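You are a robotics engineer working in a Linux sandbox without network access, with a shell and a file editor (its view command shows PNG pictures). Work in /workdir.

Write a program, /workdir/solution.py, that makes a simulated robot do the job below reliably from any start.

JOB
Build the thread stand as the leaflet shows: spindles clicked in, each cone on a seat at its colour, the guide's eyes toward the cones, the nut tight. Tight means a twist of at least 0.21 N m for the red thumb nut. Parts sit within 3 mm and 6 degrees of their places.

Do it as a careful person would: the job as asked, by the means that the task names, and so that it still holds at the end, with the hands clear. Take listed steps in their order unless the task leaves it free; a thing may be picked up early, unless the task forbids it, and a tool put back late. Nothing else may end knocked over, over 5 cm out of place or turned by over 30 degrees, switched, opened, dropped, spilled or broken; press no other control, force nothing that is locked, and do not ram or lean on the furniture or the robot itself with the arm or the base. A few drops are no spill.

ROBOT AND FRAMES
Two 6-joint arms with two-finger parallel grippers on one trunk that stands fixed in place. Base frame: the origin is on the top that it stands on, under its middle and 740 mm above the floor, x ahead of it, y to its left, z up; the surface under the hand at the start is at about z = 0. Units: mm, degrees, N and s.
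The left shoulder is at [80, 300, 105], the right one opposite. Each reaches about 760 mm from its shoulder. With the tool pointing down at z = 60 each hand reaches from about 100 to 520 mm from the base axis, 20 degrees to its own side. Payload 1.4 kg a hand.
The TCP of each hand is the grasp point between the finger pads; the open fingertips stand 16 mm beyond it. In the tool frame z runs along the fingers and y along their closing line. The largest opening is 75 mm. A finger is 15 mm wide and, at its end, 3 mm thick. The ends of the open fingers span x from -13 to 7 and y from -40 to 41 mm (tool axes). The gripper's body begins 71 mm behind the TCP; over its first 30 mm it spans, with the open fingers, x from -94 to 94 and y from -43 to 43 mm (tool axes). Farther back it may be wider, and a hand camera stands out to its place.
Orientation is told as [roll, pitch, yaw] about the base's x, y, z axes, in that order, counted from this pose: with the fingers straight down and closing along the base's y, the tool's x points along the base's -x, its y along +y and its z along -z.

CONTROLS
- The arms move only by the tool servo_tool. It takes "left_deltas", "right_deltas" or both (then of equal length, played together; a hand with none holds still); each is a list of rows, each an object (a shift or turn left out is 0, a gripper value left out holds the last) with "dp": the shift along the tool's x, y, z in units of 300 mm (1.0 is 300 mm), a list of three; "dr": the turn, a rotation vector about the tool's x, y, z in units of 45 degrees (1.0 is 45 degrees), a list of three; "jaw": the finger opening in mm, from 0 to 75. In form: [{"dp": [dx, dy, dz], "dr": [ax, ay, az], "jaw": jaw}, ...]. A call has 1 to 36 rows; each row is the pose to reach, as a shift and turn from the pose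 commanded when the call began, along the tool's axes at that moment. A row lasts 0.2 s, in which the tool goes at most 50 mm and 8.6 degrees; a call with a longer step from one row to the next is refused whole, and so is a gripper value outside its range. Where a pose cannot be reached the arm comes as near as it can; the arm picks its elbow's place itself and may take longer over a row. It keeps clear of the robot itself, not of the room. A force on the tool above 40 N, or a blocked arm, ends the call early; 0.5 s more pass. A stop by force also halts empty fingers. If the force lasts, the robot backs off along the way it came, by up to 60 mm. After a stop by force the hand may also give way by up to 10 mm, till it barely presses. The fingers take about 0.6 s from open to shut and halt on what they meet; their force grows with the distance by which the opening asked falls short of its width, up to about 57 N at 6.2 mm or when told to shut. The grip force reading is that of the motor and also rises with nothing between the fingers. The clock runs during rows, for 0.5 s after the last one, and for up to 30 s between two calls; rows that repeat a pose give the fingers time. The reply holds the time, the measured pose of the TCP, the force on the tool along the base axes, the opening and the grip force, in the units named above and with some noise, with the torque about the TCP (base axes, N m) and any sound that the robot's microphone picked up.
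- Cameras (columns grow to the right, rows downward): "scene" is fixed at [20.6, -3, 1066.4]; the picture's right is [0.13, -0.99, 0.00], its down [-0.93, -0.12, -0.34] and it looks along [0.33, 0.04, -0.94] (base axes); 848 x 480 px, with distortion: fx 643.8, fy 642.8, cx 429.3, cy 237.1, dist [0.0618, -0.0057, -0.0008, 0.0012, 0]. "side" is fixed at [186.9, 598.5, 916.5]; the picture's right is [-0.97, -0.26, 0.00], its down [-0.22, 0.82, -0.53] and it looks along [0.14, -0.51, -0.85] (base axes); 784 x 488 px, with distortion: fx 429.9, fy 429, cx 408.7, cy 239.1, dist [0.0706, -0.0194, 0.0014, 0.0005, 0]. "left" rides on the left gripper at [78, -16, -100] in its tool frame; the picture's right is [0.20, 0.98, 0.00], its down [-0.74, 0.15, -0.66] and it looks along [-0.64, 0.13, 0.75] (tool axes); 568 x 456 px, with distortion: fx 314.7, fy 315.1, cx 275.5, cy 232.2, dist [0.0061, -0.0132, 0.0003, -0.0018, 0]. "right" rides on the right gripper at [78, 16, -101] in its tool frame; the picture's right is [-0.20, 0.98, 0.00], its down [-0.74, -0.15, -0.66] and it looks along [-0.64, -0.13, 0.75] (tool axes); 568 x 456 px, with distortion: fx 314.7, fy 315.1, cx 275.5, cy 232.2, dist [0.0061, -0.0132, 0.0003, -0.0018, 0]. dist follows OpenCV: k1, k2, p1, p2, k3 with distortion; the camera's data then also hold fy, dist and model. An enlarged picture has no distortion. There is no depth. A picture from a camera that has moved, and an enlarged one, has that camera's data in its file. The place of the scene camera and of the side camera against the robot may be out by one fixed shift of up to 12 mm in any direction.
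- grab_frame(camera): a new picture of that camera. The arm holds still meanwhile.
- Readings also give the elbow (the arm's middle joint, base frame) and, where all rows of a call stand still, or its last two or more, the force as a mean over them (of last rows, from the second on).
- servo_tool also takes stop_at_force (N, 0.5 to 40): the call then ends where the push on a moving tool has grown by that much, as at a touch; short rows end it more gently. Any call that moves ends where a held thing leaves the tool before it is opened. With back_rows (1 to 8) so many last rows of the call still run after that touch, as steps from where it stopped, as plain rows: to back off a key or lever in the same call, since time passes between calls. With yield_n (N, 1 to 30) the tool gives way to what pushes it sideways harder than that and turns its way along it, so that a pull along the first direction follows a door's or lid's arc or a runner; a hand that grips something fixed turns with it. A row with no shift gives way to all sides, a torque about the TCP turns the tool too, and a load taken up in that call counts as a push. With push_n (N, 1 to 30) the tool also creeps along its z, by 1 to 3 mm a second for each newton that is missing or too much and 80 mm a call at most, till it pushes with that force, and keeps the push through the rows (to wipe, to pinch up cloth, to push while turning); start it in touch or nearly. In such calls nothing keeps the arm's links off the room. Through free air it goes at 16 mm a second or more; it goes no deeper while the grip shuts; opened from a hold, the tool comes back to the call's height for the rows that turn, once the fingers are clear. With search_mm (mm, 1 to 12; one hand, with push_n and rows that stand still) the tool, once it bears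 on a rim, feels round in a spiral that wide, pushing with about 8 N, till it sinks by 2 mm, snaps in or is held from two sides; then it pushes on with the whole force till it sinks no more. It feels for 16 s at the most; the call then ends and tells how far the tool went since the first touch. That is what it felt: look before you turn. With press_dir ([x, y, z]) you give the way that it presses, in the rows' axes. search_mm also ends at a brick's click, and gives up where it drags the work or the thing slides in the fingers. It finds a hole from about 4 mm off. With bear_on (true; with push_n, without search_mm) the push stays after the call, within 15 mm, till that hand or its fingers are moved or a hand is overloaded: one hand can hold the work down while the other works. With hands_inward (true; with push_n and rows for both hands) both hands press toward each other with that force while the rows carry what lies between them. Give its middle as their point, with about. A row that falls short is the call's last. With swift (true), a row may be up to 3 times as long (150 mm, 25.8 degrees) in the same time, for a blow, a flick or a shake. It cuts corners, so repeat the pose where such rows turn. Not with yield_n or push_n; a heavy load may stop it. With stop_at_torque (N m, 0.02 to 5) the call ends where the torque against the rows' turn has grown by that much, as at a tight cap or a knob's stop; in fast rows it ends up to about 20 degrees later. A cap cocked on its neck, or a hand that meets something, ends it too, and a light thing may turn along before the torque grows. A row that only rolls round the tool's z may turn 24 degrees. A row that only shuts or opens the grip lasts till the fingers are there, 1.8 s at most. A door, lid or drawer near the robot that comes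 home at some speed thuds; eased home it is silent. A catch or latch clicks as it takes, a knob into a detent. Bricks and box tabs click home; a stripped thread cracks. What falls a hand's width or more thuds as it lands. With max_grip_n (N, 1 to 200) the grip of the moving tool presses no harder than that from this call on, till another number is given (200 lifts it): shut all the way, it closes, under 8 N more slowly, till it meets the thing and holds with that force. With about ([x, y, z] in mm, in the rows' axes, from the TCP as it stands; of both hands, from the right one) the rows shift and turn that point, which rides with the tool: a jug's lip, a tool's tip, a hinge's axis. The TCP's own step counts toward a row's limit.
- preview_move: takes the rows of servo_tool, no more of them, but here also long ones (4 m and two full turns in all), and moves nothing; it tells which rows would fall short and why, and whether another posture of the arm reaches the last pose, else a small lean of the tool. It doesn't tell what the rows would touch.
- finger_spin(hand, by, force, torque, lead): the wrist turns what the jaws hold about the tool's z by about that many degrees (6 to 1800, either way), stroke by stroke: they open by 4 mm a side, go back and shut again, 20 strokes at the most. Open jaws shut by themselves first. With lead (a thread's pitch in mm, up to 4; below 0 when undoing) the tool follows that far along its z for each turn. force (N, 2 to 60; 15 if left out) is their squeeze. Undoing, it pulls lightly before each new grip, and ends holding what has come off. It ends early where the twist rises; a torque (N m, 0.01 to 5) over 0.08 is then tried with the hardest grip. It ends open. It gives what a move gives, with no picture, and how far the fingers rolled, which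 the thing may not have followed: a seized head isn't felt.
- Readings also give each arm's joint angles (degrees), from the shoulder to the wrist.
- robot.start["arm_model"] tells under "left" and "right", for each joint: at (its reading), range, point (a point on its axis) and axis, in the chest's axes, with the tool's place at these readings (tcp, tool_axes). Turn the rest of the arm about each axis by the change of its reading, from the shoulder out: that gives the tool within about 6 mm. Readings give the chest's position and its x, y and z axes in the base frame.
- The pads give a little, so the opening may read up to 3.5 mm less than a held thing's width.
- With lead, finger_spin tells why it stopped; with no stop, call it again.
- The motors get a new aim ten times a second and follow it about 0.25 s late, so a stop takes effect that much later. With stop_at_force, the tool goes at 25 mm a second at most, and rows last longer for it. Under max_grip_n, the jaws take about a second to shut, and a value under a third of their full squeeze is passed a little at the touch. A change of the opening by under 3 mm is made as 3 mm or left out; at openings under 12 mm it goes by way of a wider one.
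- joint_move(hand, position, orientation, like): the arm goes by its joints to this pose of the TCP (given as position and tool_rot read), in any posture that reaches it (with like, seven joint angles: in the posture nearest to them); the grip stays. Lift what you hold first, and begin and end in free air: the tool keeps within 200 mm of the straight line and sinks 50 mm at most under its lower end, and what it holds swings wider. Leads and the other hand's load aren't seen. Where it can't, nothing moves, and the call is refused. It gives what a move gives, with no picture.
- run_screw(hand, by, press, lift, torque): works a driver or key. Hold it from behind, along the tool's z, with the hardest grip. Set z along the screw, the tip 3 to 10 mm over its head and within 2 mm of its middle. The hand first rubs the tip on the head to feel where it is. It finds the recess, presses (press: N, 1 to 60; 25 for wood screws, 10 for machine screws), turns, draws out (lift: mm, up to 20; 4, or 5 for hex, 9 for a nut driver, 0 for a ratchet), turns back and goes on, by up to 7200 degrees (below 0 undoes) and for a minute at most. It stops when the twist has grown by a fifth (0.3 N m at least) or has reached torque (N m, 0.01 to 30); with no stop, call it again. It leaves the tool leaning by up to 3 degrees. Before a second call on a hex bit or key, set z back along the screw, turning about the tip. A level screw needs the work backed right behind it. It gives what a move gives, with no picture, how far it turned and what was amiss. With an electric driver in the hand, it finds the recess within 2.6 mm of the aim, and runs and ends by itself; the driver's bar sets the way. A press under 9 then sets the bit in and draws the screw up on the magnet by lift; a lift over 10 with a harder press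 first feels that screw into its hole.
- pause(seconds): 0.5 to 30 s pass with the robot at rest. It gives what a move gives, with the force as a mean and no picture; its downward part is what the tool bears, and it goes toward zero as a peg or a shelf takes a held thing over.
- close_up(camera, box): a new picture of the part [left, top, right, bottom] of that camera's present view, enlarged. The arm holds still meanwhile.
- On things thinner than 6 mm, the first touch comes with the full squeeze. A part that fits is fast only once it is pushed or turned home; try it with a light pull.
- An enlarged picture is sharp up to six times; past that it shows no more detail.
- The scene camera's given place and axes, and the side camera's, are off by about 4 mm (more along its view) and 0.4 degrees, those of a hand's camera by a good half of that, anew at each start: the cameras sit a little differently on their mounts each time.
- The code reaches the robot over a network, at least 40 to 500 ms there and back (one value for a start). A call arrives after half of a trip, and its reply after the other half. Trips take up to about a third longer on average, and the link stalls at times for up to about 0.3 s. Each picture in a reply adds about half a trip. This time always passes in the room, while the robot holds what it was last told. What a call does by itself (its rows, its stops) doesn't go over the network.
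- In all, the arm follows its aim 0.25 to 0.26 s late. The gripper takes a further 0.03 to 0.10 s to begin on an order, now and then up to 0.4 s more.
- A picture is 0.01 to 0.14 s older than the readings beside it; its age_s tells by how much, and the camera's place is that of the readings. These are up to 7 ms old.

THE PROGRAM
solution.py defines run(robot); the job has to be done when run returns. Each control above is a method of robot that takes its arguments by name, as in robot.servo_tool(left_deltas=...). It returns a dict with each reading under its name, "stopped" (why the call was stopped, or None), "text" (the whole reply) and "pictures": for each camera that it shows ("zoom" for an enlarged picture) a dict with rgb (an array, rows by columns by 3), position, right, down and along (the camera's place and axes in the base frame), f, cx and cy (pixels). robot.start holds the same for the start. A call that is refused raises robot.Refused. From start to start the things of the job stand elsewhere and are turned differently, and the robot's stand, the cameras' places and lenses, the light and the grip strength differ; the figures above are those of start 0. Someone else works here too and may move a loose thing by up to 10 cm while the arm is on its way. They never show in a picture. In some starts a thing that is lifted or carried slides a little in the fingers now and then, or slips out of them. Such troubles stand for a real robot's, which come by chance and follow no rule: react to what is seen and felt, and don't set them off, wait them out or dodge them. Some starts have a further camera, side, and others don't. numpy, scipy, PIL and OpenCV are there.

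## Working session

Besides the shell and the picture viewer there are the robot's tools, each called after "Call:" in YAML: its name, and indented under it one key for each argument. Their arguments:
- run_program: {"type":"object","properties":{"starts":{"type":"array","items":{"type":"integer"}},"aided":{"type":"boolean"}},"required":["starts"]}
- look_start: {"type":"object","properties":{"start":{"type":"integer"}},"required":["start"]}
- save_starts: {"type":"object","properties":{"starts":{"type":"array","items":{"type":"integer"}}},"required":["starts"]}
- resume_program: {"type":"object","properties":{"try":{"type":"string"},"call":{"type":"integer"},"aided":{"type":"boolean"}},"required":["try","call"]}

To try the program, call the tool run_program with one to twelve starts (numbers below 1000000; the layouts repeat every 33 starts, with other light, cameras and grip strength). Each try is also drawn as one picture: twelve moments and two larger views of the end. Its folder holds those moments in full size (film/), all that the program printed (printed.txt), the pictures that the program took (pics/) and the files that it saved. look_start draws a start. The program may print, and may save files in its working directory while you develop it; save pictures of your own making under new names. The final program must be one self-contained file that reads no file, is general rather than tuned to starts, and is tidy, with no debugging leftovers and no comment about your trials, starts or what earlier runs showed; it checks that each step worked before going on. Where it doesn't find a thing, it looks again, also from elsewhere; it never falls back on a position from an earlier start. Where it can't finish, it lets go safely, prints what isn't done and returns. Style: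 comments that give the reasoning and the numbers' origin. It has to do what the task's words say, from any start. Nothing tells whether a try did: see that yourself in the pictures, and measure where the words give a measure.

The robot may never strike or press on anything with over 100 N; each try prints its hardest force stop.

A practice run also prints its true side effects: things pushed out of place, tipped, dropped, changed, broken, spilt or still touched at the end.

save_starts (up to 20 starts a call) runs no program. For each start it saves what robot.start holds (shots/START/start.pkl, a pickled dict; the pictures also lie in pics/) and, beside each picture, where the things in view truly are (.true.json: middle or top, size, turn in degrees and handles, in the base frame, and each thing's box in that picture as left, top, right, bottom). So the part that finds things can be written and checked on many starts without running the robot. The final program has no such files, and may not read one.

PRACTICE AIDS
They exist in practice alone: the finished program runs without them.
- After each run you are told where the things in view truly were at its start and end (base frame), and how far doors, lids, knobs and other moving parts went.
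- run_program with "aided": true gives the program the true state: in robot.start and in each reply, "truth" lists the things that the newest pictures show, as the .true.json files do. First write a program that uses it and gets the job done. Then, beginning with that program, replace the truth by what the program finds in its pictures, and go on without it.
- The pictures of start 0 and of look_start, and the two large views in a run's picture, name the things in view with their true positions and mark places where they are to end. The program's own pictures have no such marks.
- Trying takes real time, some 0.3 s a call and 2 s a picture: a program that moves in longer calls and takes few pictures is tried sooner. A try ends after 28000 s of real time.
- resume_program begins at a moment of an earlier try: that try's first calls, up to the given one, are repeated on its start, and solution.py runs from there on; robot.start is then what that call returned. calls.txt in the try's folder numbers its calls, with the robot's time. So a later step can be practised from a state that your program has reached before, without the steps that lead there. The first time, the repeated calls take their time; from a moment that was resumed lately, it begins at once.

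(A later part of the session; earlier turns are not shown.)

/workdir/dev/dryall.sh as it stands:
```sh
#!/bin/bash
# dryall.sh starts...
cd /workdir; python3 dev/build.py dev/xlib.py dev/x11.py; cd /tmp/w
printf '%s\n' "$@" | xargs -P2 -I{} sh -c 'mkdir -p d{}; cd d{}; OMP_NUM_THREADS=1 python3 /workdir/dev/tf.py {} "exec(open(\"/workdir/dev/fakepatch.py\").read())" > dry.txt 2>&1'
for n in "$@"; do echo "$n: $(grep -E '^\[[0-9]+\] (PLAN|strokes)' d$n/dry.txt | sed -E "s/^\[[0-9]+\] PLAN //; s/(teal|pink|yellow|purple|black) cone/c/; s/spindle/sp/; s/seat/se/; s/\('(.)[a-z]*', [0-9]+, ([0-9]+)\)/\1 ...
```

```bash
cd /workdir; cat dev/fakepatch.py dev/devtools.py dev/xlib.py dev/x11.py dev/x14.py; time dev/dryall.sh 12 24
```

```text
def _insp(cell,arm,part,reach): pass
m.inspect=_insp
_j=m.Arm.jaws
def jaws(s,opening,rows=4,**k):
    _j(s,opening if opening>0 or 'max_grip_n' not in k else W[0],rows)
W=[10]; m.Arm.jaws=jaws
_p=m.take_hold
def take_hold(cell,arm,part,G): W[0]=G.width; _p(cell,arm,part,G)
m.take_hold=take_hold
m.sight_work=lambda cell,eyes,target,*a: target
_c=m.click_home
def click_home(arm,goal):
    arm.cell.robot.r.state['text']='heard: snap'; _c(arm,goal); arm.cell.robot.r.state['text']=''
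m.click_home=click_home
m.measure=lambda cell,arm,part,site:0
def look(s): s.height=0; s.askew=-2
m.Strokes.look=look
m.Strokes.tighten=lambda s,free:None
m.save_state=lambda *a:None
def get_ready(cell):
    import glob
    n=int(sys.argv[1]); m.rise_from_start(cell); cell.unknown=[]
    extra=pickle.load(open('/workdir/dev/extra.pkl','rb')).get(n%33,{})
    cell.things=m.truth_world(cell.robot.start['truth'],**extra); return list(m.THREADS[:2])+['yellow','purple','black']
m.ready=get_ready
_t=m.Cell.travel
def travel(cell,arm,goal,opening=None):
    try: _t(cell,arm,goal,opening)
    except m.Trouble as e:
        if 'no free way' in str(e):
            np=m.np; print('NOWAY',arm.name,(arm.q/m.DEG).round(),(goal/m.DEG).round(),'held',arm.held and arm.held.name,'other',(cell.other(arm).q/m.DEG).round())
            for d in list(m.itertools.islice(cell.detours(arm,goal),6)):
                rows=cell.rows_through(arm,[arm.q,*d,goal]); print('NOWAY  ',cell.room(arm,np.vstack([arm.q,rows]),opening).round().astype(int).tolist())
        raise
m.Cell.travel=travel


# ---- development only ----
import os, pickle, time, traceback
np.set_printoptions(precision=2, suppress=True, linewidth=200)
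class Spy:
    def __init__(s, robot):
        s.r = robot; s.start = robot.start; s.Refused = robot.Refused; s.log = []; s.n = 0; s.clock = 0
    def __getattr__(s, name):
        def f(**k):
            t = time.time()
            try: r = getattr(s.r, name)(**k)
            except s.Refused as e:
                s.log.append(dict(name=name, args=k, refused=str(e))); raise
            s.n += 1; s.clock = r.get('clock', s.clock)
            lite = dict(r); lite['pictures'] = {c: {a: b for a, b in p.items() if a != 'rgb'} for c, p in r.get('pictures', {}).items()}
            s.log.append(dict(name=name, args=k, reply=lite, n=s.n, dt=time.time() - t))
            for l in r['text'].split('\n'):
                if l and name not in ('close_up', 'grab_frame') and not l.startswith(('clock', 'left_', 'right_', 'chest', 'left joints', 'right joints', 'truth')): say('   |', l[:200])
            if r.get('truth') and r.get('pictures'): say('   truth', *[f"{t['name'].split()[-1]} {np.round(t['centre'], 1)} yaw {t.get('yaw', 0):.1f};" for t in r['truth'] if t['name'].split()[-1] in WATCHED])
            return r
        return f
WATCHED = ('nut', 'bar', 'mast', 'base')
SPY = None; NOTE_N = [0]; LINES = []; DRAW = [True]
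def say(*a):
    LINES.append(f'[{SPY.n if SPY else 0}] ' + ' '.join(str(x) for x in a))
    if ECHO[0]: print(LINES[-1])
ECHO = [False]
def overlay(view, things, others=()):
    im = np.ascontiguousarray(np.clip(view.image, 0, 255).astype(np.uint8)[..., ::-1])
    for t in things:
        pts, px, nr, col = view.outline(t, [*things, *others])
        if not len(pts): continue
        sc = view.scale(pts.mean(0)); off = view.find_edges(px, nr, col, 1.5 + 0.15 * sc)
        for p, o in zip(px, off):
            cv2.circle(im, (int(round(p[0] * 8)), int(round(p[1] * 8))), 8, (0, 255, 0) if abs(o) < 0.8 + 0.15 * sc else (0, 0, 255), -1, cv2.LINE_AA, 3)
    return im
def note(*a):
    out = []; views = things = None
    for x in a:
        if isinstance(x, list) and x and isinstance(x[0], View): views = x
        elif isinstance(x, list) and x and isinstance(x[0], Thing):
            things = x; out += [f'<{t.name} {t.T[:3, 3].round(1)} lean {lean_of(t.T) / DEG:.1f} yaw {yaw_of(t.T) / DEG:.1f} sup {getattr(t, "support", -1):.2f}/{getattr(t, "seen", -1)}>' for t in x]
        elif isinstance(x, np.ndarray) and x.shape == (6,) and np.abs(x[:3]).max() < 0.5: out.append(f'rot{(x[:3] / DEG).round(2)} mm{x[3:].round(2)}')
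        elif isinstance(x, (float, np.floating)): out.append(f'{x:.2f}')
        else: out.append(x)
    if views and things and DRAW[0]:
        NOTE_N[0] += 1; os.makedirs('ov', exist_ok=True)
        ims = [overlay(v, things, [t for t in CELL[0].things if all(np.abs(t.T - u.T).max() > 8 or t.shape is not u.shape for u in things)] if CELL[0] else ()) for v in views]; H = max(i.shape[0] for i in ims)
        name = f'ov_{NOTE_N[0]:03d}.jpg'
        cv2.imwrite(name, np.hstack([np.pad(i, ((0, H - i.shape[0]), (0, 2), (0, 0))) for i in ims]), [1, 85]); out.append(name)
    say(*out)
CELL = [None]
def truth_things(start):
    return start.get('truth', [])
def dev_run(robot, body):
    global SPY
    SPY = Spy(robot); t0 = time.time(); c0 = time.process_time()
    try: body(SPY)
    except Exception:
        say(traceback.format_exc()); print(traceback.format_exc()[-900:])
    finally:
        start = dict(robot.start)
        pickle.dump(dict(start=start, log=SPY.log), open('log.pkl', 'wb'))
        open('notes.txt', 'w').write('\n'.join(LINES) + '\n')
        print(f'calls {SPY.n} clock {SPY.clock:.0f} real {time.time() - t0:.0f} cpu {time.process_time() - c0:.0f}')
def from_truth(t):
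    shape = {'thread stand base': BASE, 'grey cone seat': SEAT, 'square mast': MAST, 'thread guide bar': BAR, 'steel spindle': SPINDLE}.get(t['name'], CONE if 'cone' in t['name'] else NUT)
    name = {BASE: 'base', SEAT: 'seat', MAST: 'mast', BAR: 'bar', SPINDLE: 'spindle', NUT: 'nut'}.get(shape, t['name'].split()[0] + ' cone')
    T = level(*t['centre'][:2], t['foot_top_z'][0], t['yaw'] * DEG)
    if shape is BAR: T = T @ shift(0, 12.7, 0)
    return Thing(name, shape, T)
def truth_world(truth, leaflet=(566, 83, -94.5), nut=None):
    things = [from_truth(t) for t in truth if 'spindle' not in t['name']]
    things.sort(key=lambda t: t.name != 'base')
    mast = [t for t in things if t.name == 'mast'][0]; x, y = mast.T[:2, 3]
    things += [Thing('spindle', SPINDLE, level(x, y + 42 * k, 9)) for k in range(5, 0, -1)]
    things.append(Thing('rack', RACK, level(x, y + 105, 0, -90 * DEG)))
    things.append(Thing('leaflet', LEAFLET, level(*leaflet[:2], 0, leaflet[2] * DEG)))
    if nut and not [t for t in things if t.name == 'nut']: things.append(Thing('nut', NUT, level(*nut)))
    return things
def save_state(cell, name):
    idx = lambda t: None if t is None else cell.things.index(t)
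    st = dict(n=SPY.n, tables=cell.tables, colours=getattr(cell, 'colours', None), things=[(t.name, t.T, t.site and (idx(t.site.target), t.site.pose, t.site.depth)) for t in cell.things],
              arms=[dict(errors=a.errors, aim=a.aim, way=a.way, mount=a.mount, in_hand=a.in_hand, hold=a.hold, held=idx(a.held)) for a in cell.arms])
    pickle.dump(st, open(f'state_{SPY.n}.pkl', 'wb')); say('STATE', name, f'clock {SPY.clock:.0f}')
def checkpoint(cell, name): save_state(cell, name)
def shape_named(n): return CONE if 'cone' in n else dict(base=BASE, seat=SEAT, mast=MAST, bar=BAR, spindle=SPINDLE, nut=NUT, rack=RACK, rest=REST, leaflet=LEAFLET)[n]
def load_state(robot, run, n, first=None):
    st = pickle.load(open(f'/workdir/runs/{run}/state_{n}.pkl', 'rb')); first = pickle.load(open(f'/workdir/runs/{first or run}/log.pkl', 'rb'))['start']
    now = robot.start; robot.start = first; cell = CELL[0] = Cell(robot); cell.reply = now; cell.unknown = []; robot.n = n
    cell.things = [Thing(n, shape_named(n), T) for n, T, _ in st['things']]; cell.tables = st['tables']; cell.colours = st['colours']
    for t, (_, _, s) in zip(cell.things, st['things']): t.site = s and Site(cell.things[s[0]], *s[1:])
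    for a, s in zip(cell.arms, st['arms']):
        a.q = solve_joints(a.foot, a.read_pose()); h = s.pop('held'); a.__dict__.update(s); a.held = None if h is None else cell.things[h]
    return cell
def named(cell, n): return [t for t in cell.things if t.name == n]
_run, _Cell, _ready = run, Cell, get_ready
def get_ready(cell):
    CELL[0] = cell; DRAW[0] = False
    cell.colours = ready(cell); DRAW[0] = type(cell.robot.r).__name__ != "Fake"; save_state(cell, 'ready'); return cell.colours
ready = _ready
def body(robot):
    try: _run(robot)
    finally: print('fitted', sum(bool(t.site) for t in CELL[0].things))
def run(robot): dev_run(robot, body)
def body(robot):
    cell = load_state(robot, '029_start43', 534); undone = ['bar', 'nut']
    global draw_back
    keep = []; _S = Strokes.tighten
    def tighten(s, free):
        keep.append(s); say('free', free); _S(s, free); say('TIGHT'); cell.view(s.arm, s.goal[:3, 3], 150)
    Strokes.tighten = tighten
    try: build(cell, leaflet_steps(cell, cell.colours), undone)
    finally: save_state(cell, 'end')
    s = keep[-1]; s.come(); s.look(); s.arm.jaws(0, 6, max_grip_n=60); h = s.heading()
    for d in (3, 6, 8, 10, 12, 14, 16, 12, 8, 4, 0, -4, -8, -12):
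        s.swing(h + d, 0, 2, 0); cell.view(s.arm, s.goal[:3, 3], 150)
    s.arm.ramp([s.arm.q]); s.arm.jaws(AJAR); s.look()
def run(robot): dev_run(robot, body)
12: sp 0.4 r10|sp 0.4 r10|sp 4.7 r50|sp 0.9 r20|sp 0.7 r20|se 1.7 r10|se 1.7 r10|se 1.7 r10|se 1.7 r10|relay se 12.6 3.5 'right'  270. -540.|se 1.7 r10|c 0.0 r25|c 0.1 r25|c 0.2 r25|c 0.1 r25|c 0.0 r25|mast 1.8 r40|relay bar 11.8 inf  None|bar 11.8 r10, l90|nut 3.5 r32|strokes r 60.0 150.0|turn bar 6 np.float64(2.0), np.float64(3.4), np.float64(3.5)| fitted 18 calls 567 clock 966 real 78 cpu 73 
24: sp 0.8 r10|sp 1.0 r20|sp 5.4 r50|sp 0.9 r20|sp 0.7 r20|se 1.7 r10|se 1.7 r10|se 1.7 r10|se 2.0 r10|se 5.0 r0|c 0.0 r25|c 0.1 r25|c 0.2 r25|c 0.1 r25|c 0.3 l25|mast 1.6 r40|relay bar 11.8 inf  None|bar 11.8 l15, r90|nut 4.0 r26|strokes r 60.0 150.0|turn bar 6 np.float64(1.2), np.float64(1.6), np.float64(1.8)| fitted 18 calls 563 clock 972 real 65 cpu 61 
real	1m18.239s
user	2m11.971s
sys	0m2.824s
```

```bash
cd /workdir; cat src/30_vision.py; grep -n -A22 "^class Thing" src/20_shapes.py; grep -n -B1 -A8 "^class Trouble" src/*.py | head -40
```

```text
# ----------------------------------------------------------------------------------------------
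# Vision: shapes are laid over the pictures and moved till their edges meet the pictures' edges.
# ----------------------------------------------------------------------------------------------
MATCH = 0.42  # the least share of an outline on edges; chance gives up to a third, a sharp picture 0.9


def camera_pose(picture):
    axes = np.stack([picture["right"], picture["down"], picture["along"]], 1)
    return pose(Rotation.from_matrix(axes).as_rotvec(), picture["position"])


class Lens:
    def __init__(self, picture):
        self.focal = np.array([picture["f"], picture.get("fy", picture["f"])])
        # cx and cy count from the picture's corner, array indices from the first pixel's middle.
        self.centre = np.array([picture["cx"], picture["cy"]]) - 0.5
        self.dist = picture.get("dist", np.zeros(5))
        self.size = np.array(picture["rgb"].shape[1::-1])

    def project(self, local):
        depth = np.maximum(local[..., 2], 1e-3)
        x, y = np.clip(local[..., 0] / depth, -3, 3), np.clip(local[..., 1] / depth, -3, 3)
        k1, k2, p1, p2 = self.dist[:4]
        r2 = np.minimum(x * x + y * y, 2.5)
        gain = 1 + k1 * r2 + k2 * r2 * r2
        return np.stack([x * gain + 2 * p1 * x * y + p2 * (r2 + 2 * x * x),
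                         y * gain + p1 * (r2 + 2 * y * y) + 2 * p2 * x * y], -1) * self.focal + self.centre

    def holds(self, pixels, border=3):
        return ((pixels > border) & (pixels < self.size - 1 - border)).all(-1)


class View:
    """A picture, its camera (a Thing without shape), and the things that may block the sight."""

    def __init__(self, picture, camera, blockers=()):
        self.lens, self.camera, self.blockers = Lens(picture), camera, list(blockers)
        self.image = cv2.GaussianBlur(picture["rgb"].astype(np.float32), (0, 0), 0.7)
        self.maps = {}

    def project(self, points):
        T = self.camera.T
        return self.lens.project((points - T[:3, 3]) @ T[:3, :3])

    def scale(self, point):
        """Pixels to the mm at this point."""
        T = self.camera.T
        return self.lens.focal[0] / max((point - T[:3, 3]) @ T[:3, 2], 30)

    def sample(self, pixels, image=None):
        pixels = pixels.astype(np.float32)
        return cv2.remap(self.image if image is None else image, pixels[..., 0], pixels[..., 1],
                         cv2.INTER_LINEAR, borderMode=cv2.BORDER_REPLICATE)

    def sees(self, points, others=()):
        seen = self.lens.holds(self.project(points)) & (apply(inv(self.camera.T), points)[:, 2] > 0)
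        seen[seen] = ~hidden(points[seen], self.camera.T[:3, 3], [*self.blockers, *others])
        return seen

    def outline(self, thing, others=(), whole=False):
        """The thing's visible edge samples: points, pixels, outward normals and inner colours."""
        rows = thing.shape.edges(apply(inv(thing.T), self.camera.T[:3, 3]))
        if not whole:
            rows = rows[self.sees(apply(thing.T, rows[:, :3]), [o for o in others if o is not thing])]
        points = apply(thing.T, rows[:, :3])
        pixels = self.project(points)
        along, outward = (self.project(apply(thing.T, rows[:, :3] + 0.2 * rows[:, k:k + 3])) - pixels
                          for k in (3, 6))
        normals = unit(along)[:, ::-1] * (-1, 1)
        breadth = (normals * outward).sum(1) / (0.2 * self.scale(thing.middle()))
        # A face that is seen edge-on does not show its colour.
        keep = whole | (np.abs(breadth) > 0.18) | ~rows[:, 9:].any(1)
        return points[keep], pixels[keep], (normals * np.sign(breadth + 1e-9)[:, None])[keep], rows[keep, 9:]

    def find_edges(self, pixels, normals, colours, reach):
        """For each sample, how many pixels outward its edge lies; NaN where there is none."""
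        steps = np.arange(-reach - 1, reach + 1.01, 0.5)
        rays = pixels[:, None] + normals[:, None] * steps[:, None]
        sideways = (normals[:, ::-1] * (-1, 1))[:, None]
        profile = sum(self.sample(rays + sideways * k) for k in (-1.5, 0, 1.5)) / 3
        fall = profile[:, :-2] - profile[:, 2:]
        strength = np.where(colours.any(1)[:, None], np.einsum("nsc,nc->ns", fall, colours),
                            np.linalg.norm(fall, axis=2) / 3 ** 0.5)
        before, here, after = strength[:, :-2], strength[:, 1:-1], strength[:, 2:]
        steps = steps[2:-2]
        # 2.5 grey levels to the pixel stand clear of the cameras' grain.
        merit = ((here >= after) & (here > before) & (here > 2.5)) * np.sqrt(np.abs(here))
        merit = merit * np.exp(-(steps / reach) ** 2)
        pick = np.arange(len(pixels)), merit.argmax(1)
        bend = np.minimum(before[pick] - 2 * here[pick] + after[pick], -1e-6)
        offset = steps[pick[1]] + 0.25 * (before[pick] - after[pick]) / bend
        return np.where(merit[pick] > 0, offset, np.nan)

    def edge_maps(self, slack):
        """For eight directions: is there such an edge within slack pixels (0 to 1)?"""
        if slack not in self.maps:
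            smooth = cv2.GaussianBlur(self.image, (0, 0), 1.0)
            gx, gy = (cv2.Sobel(smooth, cv2.CV_32F, i, 1 - i) / 8 for i in (1, 0))
            total = np.sqrt((gx * gx + gy * gy).mean(2)) + 1e-6
            disc = cv2.getStructuringElement(cv2.MORPH_ELLIPSE, (2 * slack + 1,) * 2)
            maps = []
            for a in np.arange(8) * np.pi / 8:
                across = np.sqrt(((gx * float(np.cos(a)) + gy * float(np.sin(a))) ** 2).mean(2))
                found = (across / total) ** 8 * across ** 2 / (across ** 2 + 2.5 ** 2)
                maps.append(cv2.GaussianBlur(cv2.dilate(found, disc), (0, 0), 0.5 + slack / 2))
            self.maps[slack] = np.array(maps, np.float16)
        return self.maps[slack]


def hidden(points, eye, things):
    """Which points lie behind one of the things, with 1.5 mm to spare round their outlines."""
    result = np.zeros(len(points), bool)
    rays = unit(eye - points)
    for thing in things:
        offset = thing.middle() - eye
        near = np.flatnonzero(~result & (offset @ offset - (rays @ offset) ** 2 < (thing.size() / 2 + 3) ** 2))
        if len(near):
            # The rays start a little off the points, so that a thing does not hide what stands on it.
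            back = inv(thing.T)
            result[near] = (thing.shape.hides(apply(back, points[near] + 6 * rays[near]), apply(back, eye), 1.5)
                            | (thing.shape.gap(apply(back, points[near] + 2 * rays[near])) < -0.5))
    return result


def sweep(views, thing, turns, reach, step, others=(), axes=np.eye(3)[:2]):
    """Moves a thing to the best of many poses: each of the turns (poses in the thing's frame),
    shifted by up to reach along the axes. Returns the share of its outline that found edges."""
    ticks = np.arange(-(reach // step), reach // step + 1) * step
    shifts = np.array(list(itertools.product(ticks, repeat=len(axes)))) @ np.asarray(axes)
    best = (-1.0, thing.T)
    for T in [thing.T @ change for change in turns]:
        total, count = np.zeros(len(shifts)), 0
        for view in views:
            points, _, normals, _ = view.outline(thing.at(T), [o for o in others if o is not thing])
            keep = slice(None, None, len(points) // 120 + 1)
            points, normals = points[keep], normals[keep]
            if len(points) < 10:
                continue
            maps = view.edge_maps(int(np.ceil(0.5 * step * view.scale(points.mean(0)))))
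            bins = np.round(np.arctan2(normals[:, 1], normals[:, 0]) / np.pi * 8).astype(int) % 8
            pixels = view.project(points + shifts[:, None])
            u, v = np.moveaxis(np.clip(pixels + 0.5, 0, view.lens.size - 1).astype(int), -1, 0)
            total += np.where(view.lens.holds(pixels), maps[bins, v, u], 0.25).sum(1, float)
            count += len(points)
        # Where the edges leave a choice, as along a bar, the smaller shift wins.
        scores = total / max(count, 1) - 0.02 * (shifts ** 2).sum(1) / reach ** 2
        if scores.max() > best[0]:
            best = (scores.max(), shift(shifts[scores.argmax()]) @ T)
    thing.T = best[1]
    return best[0]


def home_in(views, thing, reach, others):
    """Sweeps a thing that lies on the table by up to reach mm, and a long one through as much
    of a turn at its ends. The bar's long edges fit anywhere along it, so that way is tried farther."""
    angles = np.arange(-3, 4) * 0.5 * reach / thing.size() if thing.size() > 90 else [0]
    sweep(views, thing, inv(thing.T) @ [nudged(thing.T, np.r_[UP * angle, 0, 0, 0]) for angle in angles],
          reach, max(reach / 6, 1), others)
    if thing.shape is BAR:
        sweep(views, thing, KEYED, 8 * reach, 2, others, [unit(thing.T[:3, 0] * (1, 1, 0))])


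def across_sight(view, point):
    """Two directions square to the line of sight."""
    ray = unit(point - view.camera.T[:3, 3])
    first = unit(np.cross(view.camera.T[:3, 1], ray))
    return np.array([first, np.cross(ray, first)])


def align(views, things, point, reach, others):
    """Finds each thing in each picture by itself, then shifts things and cameras to agree."""
    free = [t for t in (*things, *(view.camera for view in views)) if t.cov is not None]
    H, g = block_diag(*(inv(t.cov[3:, 3:]) for t in free)), np.zeros(3 * len(free))
    for view, thing in itertools.product(views, things):
        trial, across = thing.at(thing.T), across_sight(view, point)
        rest = [t for t in (*things, *others) if t is not thing]
        if len(view.outline(thing, rest)[0]) > 25 and sweep([view], trial, KEYED, reach, 0.7, rest, across) > 0.4:
            J = np.hstack([across * ((t is thing) - (t is view.camera)) for t in free])
            H += J.T @ J / 0.5 ** 2
            g += J.T @ across @ (trial.T - thing.T)[:3, 3] / 0.5 ** 2
    for t, step in zip(free, np.linalg.solve(H, g).reshape(-1, 3)):
        t.T = shift(step) @ t.T


def fit(views, things, reach=2.5, others=(), priors=None):
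    """Moves the things and cameras that have a covariance till the edges agree.

    reach is how far off (mm) they may be at first. priors gives the poses that the covariances
    refer to, where these differ from the present ones. Each thing gets its support (the share of
    its visible samples that lie on an edge) and seen (their number); all get a posterior."""
    free = [t for t in dict.fromkeys([*things, *(v.camera for v in views)]) if t.cov is not None]
    slot = {t: slice(6 * i, 6 * i + 6) for i, t in enumerate(free)}
    prior = {t: (priors or {}).get(t, t.T) for t in free}
    size = 6 * len(free) + len(views)
    bloom = np.zeros(len(views))  # a camera's blur widens bright things by a part of a pixel
    for share in (1, 0.7, 0.45, 0.3, 0.15, 0):
        matches = []
        for k, view in enumerate(views):
            for thing in things:
                points, pixels, normals, colours = view.outline(thing, [*things, *others])
                if len(points):
                    scale = view.scale(points.mean(0))
                    span = max(share * reach * scale, 1.5 + 0.15 * scale)
                    offsets = view.find_edges(pixels, normals, colours, span)
                    matches.append((k, thing, apply(inv(thing.T), points), normals,
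                                    (pixels * normals).sum(1) + offsets, colours.sum(1), span, scale))
        for _ in range(3):
            H, g = np.zeros((size, size)), np.zeros(size)
            H[6 * len(free):, 6 * len(free):] = np.eye(len(views)) / 0.3 ** 2
            g[6 * len(free):] = bloom / 0.3 ** 2
            for t in free:
                H[slot[t], slot[t]] = inv(t.cov)
                g[slot[t]] = inv(t.cov) @ twist_between(prior[t], t.T)
            tally = {thing: np.zeros(2) for thing in things}
            for k, thing, local, normals, goal, polarity, span, scale in matches:
                view, points = views[k], apply(thing.T, local)
                miss = (view.project(points) * normals).sum(1) + bloom[k] * polarity - goal
                miss, found = np.nan_to_num(miss), np.isfinite(miss)
                tally[thing] += (found & (np.abs(miss) < 0.8 + 0.15 * scale)).sum(), len(miss)
                eye, axes = view.camera.T[:3, 3], view.camera.T[:3, :3]
                seen = (points - eye) @ axes
                pull = np.c_[normals, -(normals * seen[:, :2]).sum(1) / seen[:, 2]] @ axes.T
                pull *= view.lens.focal[0] / seen[:, 2:]
                J = np.zeros((len(points), size))
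                J[:, 6 * len(free) + k] = polarity
                for t, sign in ((thing, 1), (view.camera, -1)):
                    if t in slot:
                        J[:, slot[t]] = sign * np.c_[np.cross(points - t.T[:3, 3], pull), pull]
                # Neighbouring samples err alike, so each counts for less than its 0.2 px scatter.
                weight = found / (1 + (miss / (0.3 * span)) ** 2) ** 2 / (0.6 + 0.15 * scale) ** 2
                H += J.T @ (J * weight[:, None])
                g += J.T @ (miss * weight)
            step = -np.linalg.solve(H, g)
            for t in free:
                t.T = nudged(t.T, step[slot[t]])
            bloom += step[6 * len(free):]
    for thing in things:
        thing.seen = int(tally[thing][0])
        thing.support = tally[thing][0] / max(tally[thing][1], 1)
    for t in free:
        t.posterior = inv(H)[slot[t], slot[t]]
98:class Thing:
99-    """A shape at a pose. With a covariance, a fit may move it."""
100-
101-    def __init__(self, name, shape, T, cov=None):
102-        self.name, self.shape, self.T, self.cov = name, shape, T, cov
103-        self.home = T  # where it was picked up
104-        self.site = None  # where it sits in the stand, once it is fitted
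105-
106-    def at(self, T, cov=None):
107-        return Thing(self.name, self.shape, T, cov)
108-
109-    def middle(self):
110-        return apply(self.T, (self.shape.low + self.shape.high) / 2)
111-
112-    def size(self):
113-        return np.linalg.norm(self.shape.high - self.shape.low)
114-
115-
116-# The parts' sizes were measured in enlarged pictures. Each frame has its origin in the middle of
117-# the part's underside and z up as the part stands in the finished stand.
118-PLATE_TOP = 18.0
119-HOLES = [(72.0 * k, -22.0) for k in range(-2, 3)]
120-SOCKET, SOCKET_TOP = (0.0, 40.0), 40.0
src/10_geometry.py-19-
src/10_geometry.py:20:class Trouble(Exception):
src/10_geometry.py-21-    """A step did not work; the caller may look again and retry."""
src/10_geometry.py-22-
src/10_geometry.py-23-
src/10_geometry.py-24-class Stopped(Trouble):
src/10_geometry.py-25-    """A move ended early."""
src/10_geometry.py-26-
src/10_geometry.py-27-
src/10_geometry.py-28-class Lost(Trouble):
```

```bash
cd /workdir; sed -n 18,40p src/10_geometry.py; cat dev/ed.py; cat dev/st.py; sed -n 116,216p src/20_shapes.py
```

```text
class Trouble(Exception):
    """A step did not work; the caller may look again and retry."""


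class Stopped(Trouble):
    """A move ended early."""


class Lost(Trouble):
    """A thing is not where it was seen last, or it has left the fingers."""

    def __init__(self, thing, what):
        super().__init__(f"the {thing.name} {what}")
        self.thing = thing


def unit(v):
    v = np.asarray(v, float)
    return v / np.maximum(np.linalg.norm(v, axis=-1, keepdims=True), 1e-12)


def sub(f,a,b):
    p='/workdir/src/'+f; s=open(p).read(); assert s.count(a)==1,(f,a,s.count(a)); open(p,'w').write(s.replace(a,b))
def between(f,a,b,new):
    p='/workdir/src/'+f; s=open(p).read(); assert s.count(a)==1,(f,a,s.count(a)); i=s.index(a); j=s.index(b,i) if b else len(s); open(p,'w').write(s[:i]+new+s[j:])
"""Offline access to the states and pictures of full runs."""
import sys; sys.path.insert(0,'/workdir/dev')
from off import *
import re
def module(): 
    m=build('xlib.py'); m.DRAW[0]=False; return m
def states(run): return sorted(int(re.findall(r'state_(\d+)',f)[0]) for f in glob.glob(f'/workdir/runs/{run}/state_*.pkl'))
def cell_at(m,run,n,first=None):
    R=Replay(run); R.start=[e for e in R.log if e.get('n',1e9)<=n and 'left_position' in e['reply']][-1]['reply']
    c=m.load_state(R,run,n,first); R.i=[i for i,e in enumerate(R.log) if e.get('n')==n][0]+1; return c
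def views_of(m,run,only=None):
    st=pickle.load(open(f'/workdir/runs/{run}/state_{states(run)[0]}.pkl','rb'))
    return run_views(m,run,[a['errors'] for a in st['arms']],only)[1]
# The parts' sizes were measured in enlarged pictures. Each frame has its origin in the middle of
# the part's underside and z up as the part stands in the finished stand.
PLATE_TOP = 18.0
HOLES = [(72.0 * k, -22.0) for k in range(-2, 3)]
SOCKET, SOCKET_TOP = (0.0, 40.0), 40.0


def base_shape():
    z = PLATE_TOP
    creases = [line((-182, 60, z), (182, 60, z), (0, 1, 0), BRIGHT, 6),
               line((-182, -60, z), (-182, 60, z), (-1, 0, 0), BRIGHT, 6),
               line((182, -60, z), (182, 60, z), (1, 0, 0), BRIGHT, 6),
               rectangle(7.5, 7.5, SOCKET_TOP, DARK, SOCKET),
               rectangle(16, 16, SOCKET_TOP, ANY, SOCKET, 5)]
    for x, y in HOLES:
        creases += [ring(5.2, z, DARK, (x, y)),
                    line((x - 16, -52, z), (x + 16, -52, z), (0, 1, 0), DARK, 4),
                    line((x - 16, -59, z), (x - 16, -52, z), (-1, 0, 0), DARK),
                    line((x + 16, -59, z), (x + 16, -52, z), (1, 0, 0), DARK)]
    creases += [line((x - 20, -60, z), (x + 20, -60, z), (0, -1, 0), BRIGHT, 6)
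                for x in (-108, -36, 36, 108)]
    return Shape([box((-182, 182), (-60, 60), (0, z)), box((-16, 16), (24, 56), (z, SOCKET_TOP))],
                 creases)


def mast_shape():
    tenon = [(4.6, SHOULDER), (4.6, 174.8), (3.35, 176)]
    solids = [box((-7, 7), (-7, 7), (0, SHOULDER)),
              Solid([(i * half, j * half, z) for half, z in tenon for i in (-1, 1) for j in (-1, 1)]),
              drum((3, 176), (3, 191.5), (1.9, MAST_TOP))]
    creases = [uprights(7, 7, 0, SHOULDER, step=5), rectangle(7, 7, 0, step=1.5),
               rectangle(7, 7, SHOULDER, step=1.5), uprights(4.6, 4.6, SHOULDER, 174.8, step=2),
               *(rectangle(half, half, z, step=2) for half, z in tenon[1:]), ring(1.9, MAST_TOP)]
    return Shape(solids, creases, [(3, 177, 3, 191, ANY)])


def bar_shape():
    solids = [box((-155, 155), (-10, 10), (0, 11.6))]
    creases = [rectangle(155, 9.9, 0.2, step=5), rectangle(155, 9.9, 11.6, step=5),
               uprights(155, 9.9, 0, 12), rectangle(5.05, 5.05, 11.6, step=1.5)]
    for x, _ in HOLES:
        solids.append(box((x - 5, x + 5), (-35, -25), (7, 8)))
        creases += [ring(5.4, 8.5, BRIGHT, (x, -30)),
                    *(line((x + 0.55 * side, -11, 8.5), (x + 0.55 * side, -24, 8.5), (side, 0, 0), BRIGHT)
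                      for side in (-1, 1))]
    return Shape(solids, creases)


def leaflet_shape():
    """A card of 420 x 300 mm that leans back by 30 degrees, with its prop behind it."""
    foot, top = np.array([0, 0, 6]), np.array([0, 150, 266])
    ends = np.array([(-210, 0, 0), (210, 0, 0)])
    solid = Solid([end + corner for end in ends for corner in ((0, 0, 0), foot, top, (0, 165, 0))])
    return Shape([solid], [line(*(ends + foot), (0, -1, -2), BRIGHT, 8), line(*(ends + top), top, ANY, 8),
                           *(line(end + foot, end + top, unit(end), ANY, 8) for end in ends)])


SHOULDER, MAST_TOP = 165.0, 193.0
BASE, MAST, BAR = base_shape(), mast_shape(), bar_shape()
PIN = 11.5
SPINDLE = Shape([drum((5, 1.2), (5, 93.5), (2.5, 96)), drum((8.9, PIN), (8.9, 14), (8.4, 14.6))],
                [ring(5, 1.2), ring(8.9, PIN), ring(8.4, 14.6), ring(5, 93.5), ring(2.5, 96)],
                [(4.95, 16, 4.95, 92, ANY), (4.95, 2, 4.95, 11, ANY)])
SEAT = Shape([drum((27, 0), (27, 4)), drum((13, 4), (11.75, 28), (8.5, 34))],
             [ring(27, 0), ring(27, 4), ring(8.5, 34), ring(5.5, 34, DARK)], [(13, 6, 11.75, 28, ANY)])
CONE = Shape([drum((25.4, 0), (25, 6)), drum((24.4, 6), (19, 88)), drum((12.5, 88), (11.5, 100))],
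             [ring(25.4, 0), ring(24.4, 6), ring(19, 88), ring(12.5, 88), ring(11.5, 100), ring(8.9, 100, DARK)],
             [(24.3, 8, 19.15, 86, ANY), (12.4, 89, 11.6, 99, ANY)])
NUT = Shape([drum((9, 0), (9, 4)), drum((15.15, 4), (15.15, 16))],
            [ring(9, 0, RED), ring(15.15, 4, RED), ring(15.15, 16), ring(3.35, 16)], [(9, 0, 9, 4, RED)])
RACK = Shape([box((-130, 130), (-21, 21), (0, 20.5))],
             [rectangle(130, 21, 20.5, step=6), rectangle(130, 21, 0, step=6)])
REST = Shape([box((-115, 115), (-20, 20), (0, 8))], [rectangle(115, 20, 0, step=6)])
LEAFLET = leaflet_shape()


def finger_solids(side, opening):
    """Three slices of a finger; each row is z, its outer edges along x, and its thickness."""
    rows = [(15, -7, 6.5, 3), (-12, -32, 8, 9), (-38, -64, 9, 21), (-50, -100, 10, 30), (-72, -100, 10, 35)]
    cuts = [[(x, side * (opening / 2 + y), z) for x in xs for y in (0, thickness)]
            for z, *xs, thickness in rows]
    return [Solid(cuts[0] + cuts[1]), Solid(cuts[1] + cuts[2]), Solid(cuts[2] + cuts[3] + cuts[4])]


@functools.lru_cache(None)
def hand_shape(opening):
    """The gripper in the tool frame, as the other hand's camera shows it."""
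    motor = Solid(drum((29, -88), (29, -200)).corners - (44, 0, 0))
    return Shape([*finger_solids(-1, opening), *finger_solids(1, opening), motor,
                  box((-100, 10), (-45, 45), (-90, -71)), box((-95, -70), (-30, 30), (-110, -90))])


# The camera's case and its bracket, in the camera's frame, then the arm's links in their frames.
CAMERA_CASE = Shape([box((-22, 22), (-13, 13), (-26, -1))])
BRACKET = Shape([box((-20, 76), (-22, 22), (-126, -110))])
LINKS = [Shape([drum((55, 0), (55, 150))]), Shape([box((-40, 40), (-48, 48), (-40, 300))]),
         Shape([box((-40, 275), (-40, 40), (-35, 95))]), Shape([box((-38, 38), (-45, 45), (-105, 35))])]
# The robot keeps a hand out of these boxes round the arm's upper link, its column and its foot, as
# preview_move tells.
KEEP_OUT = [Shape([box((-41, 41), (-27, 27), (-35, 290))]), Shape([box((-55, 55), (-34, 34), (0, 142))]),
            Shape([box((-36, 36), (-104, 104), (0, 70))])]
```

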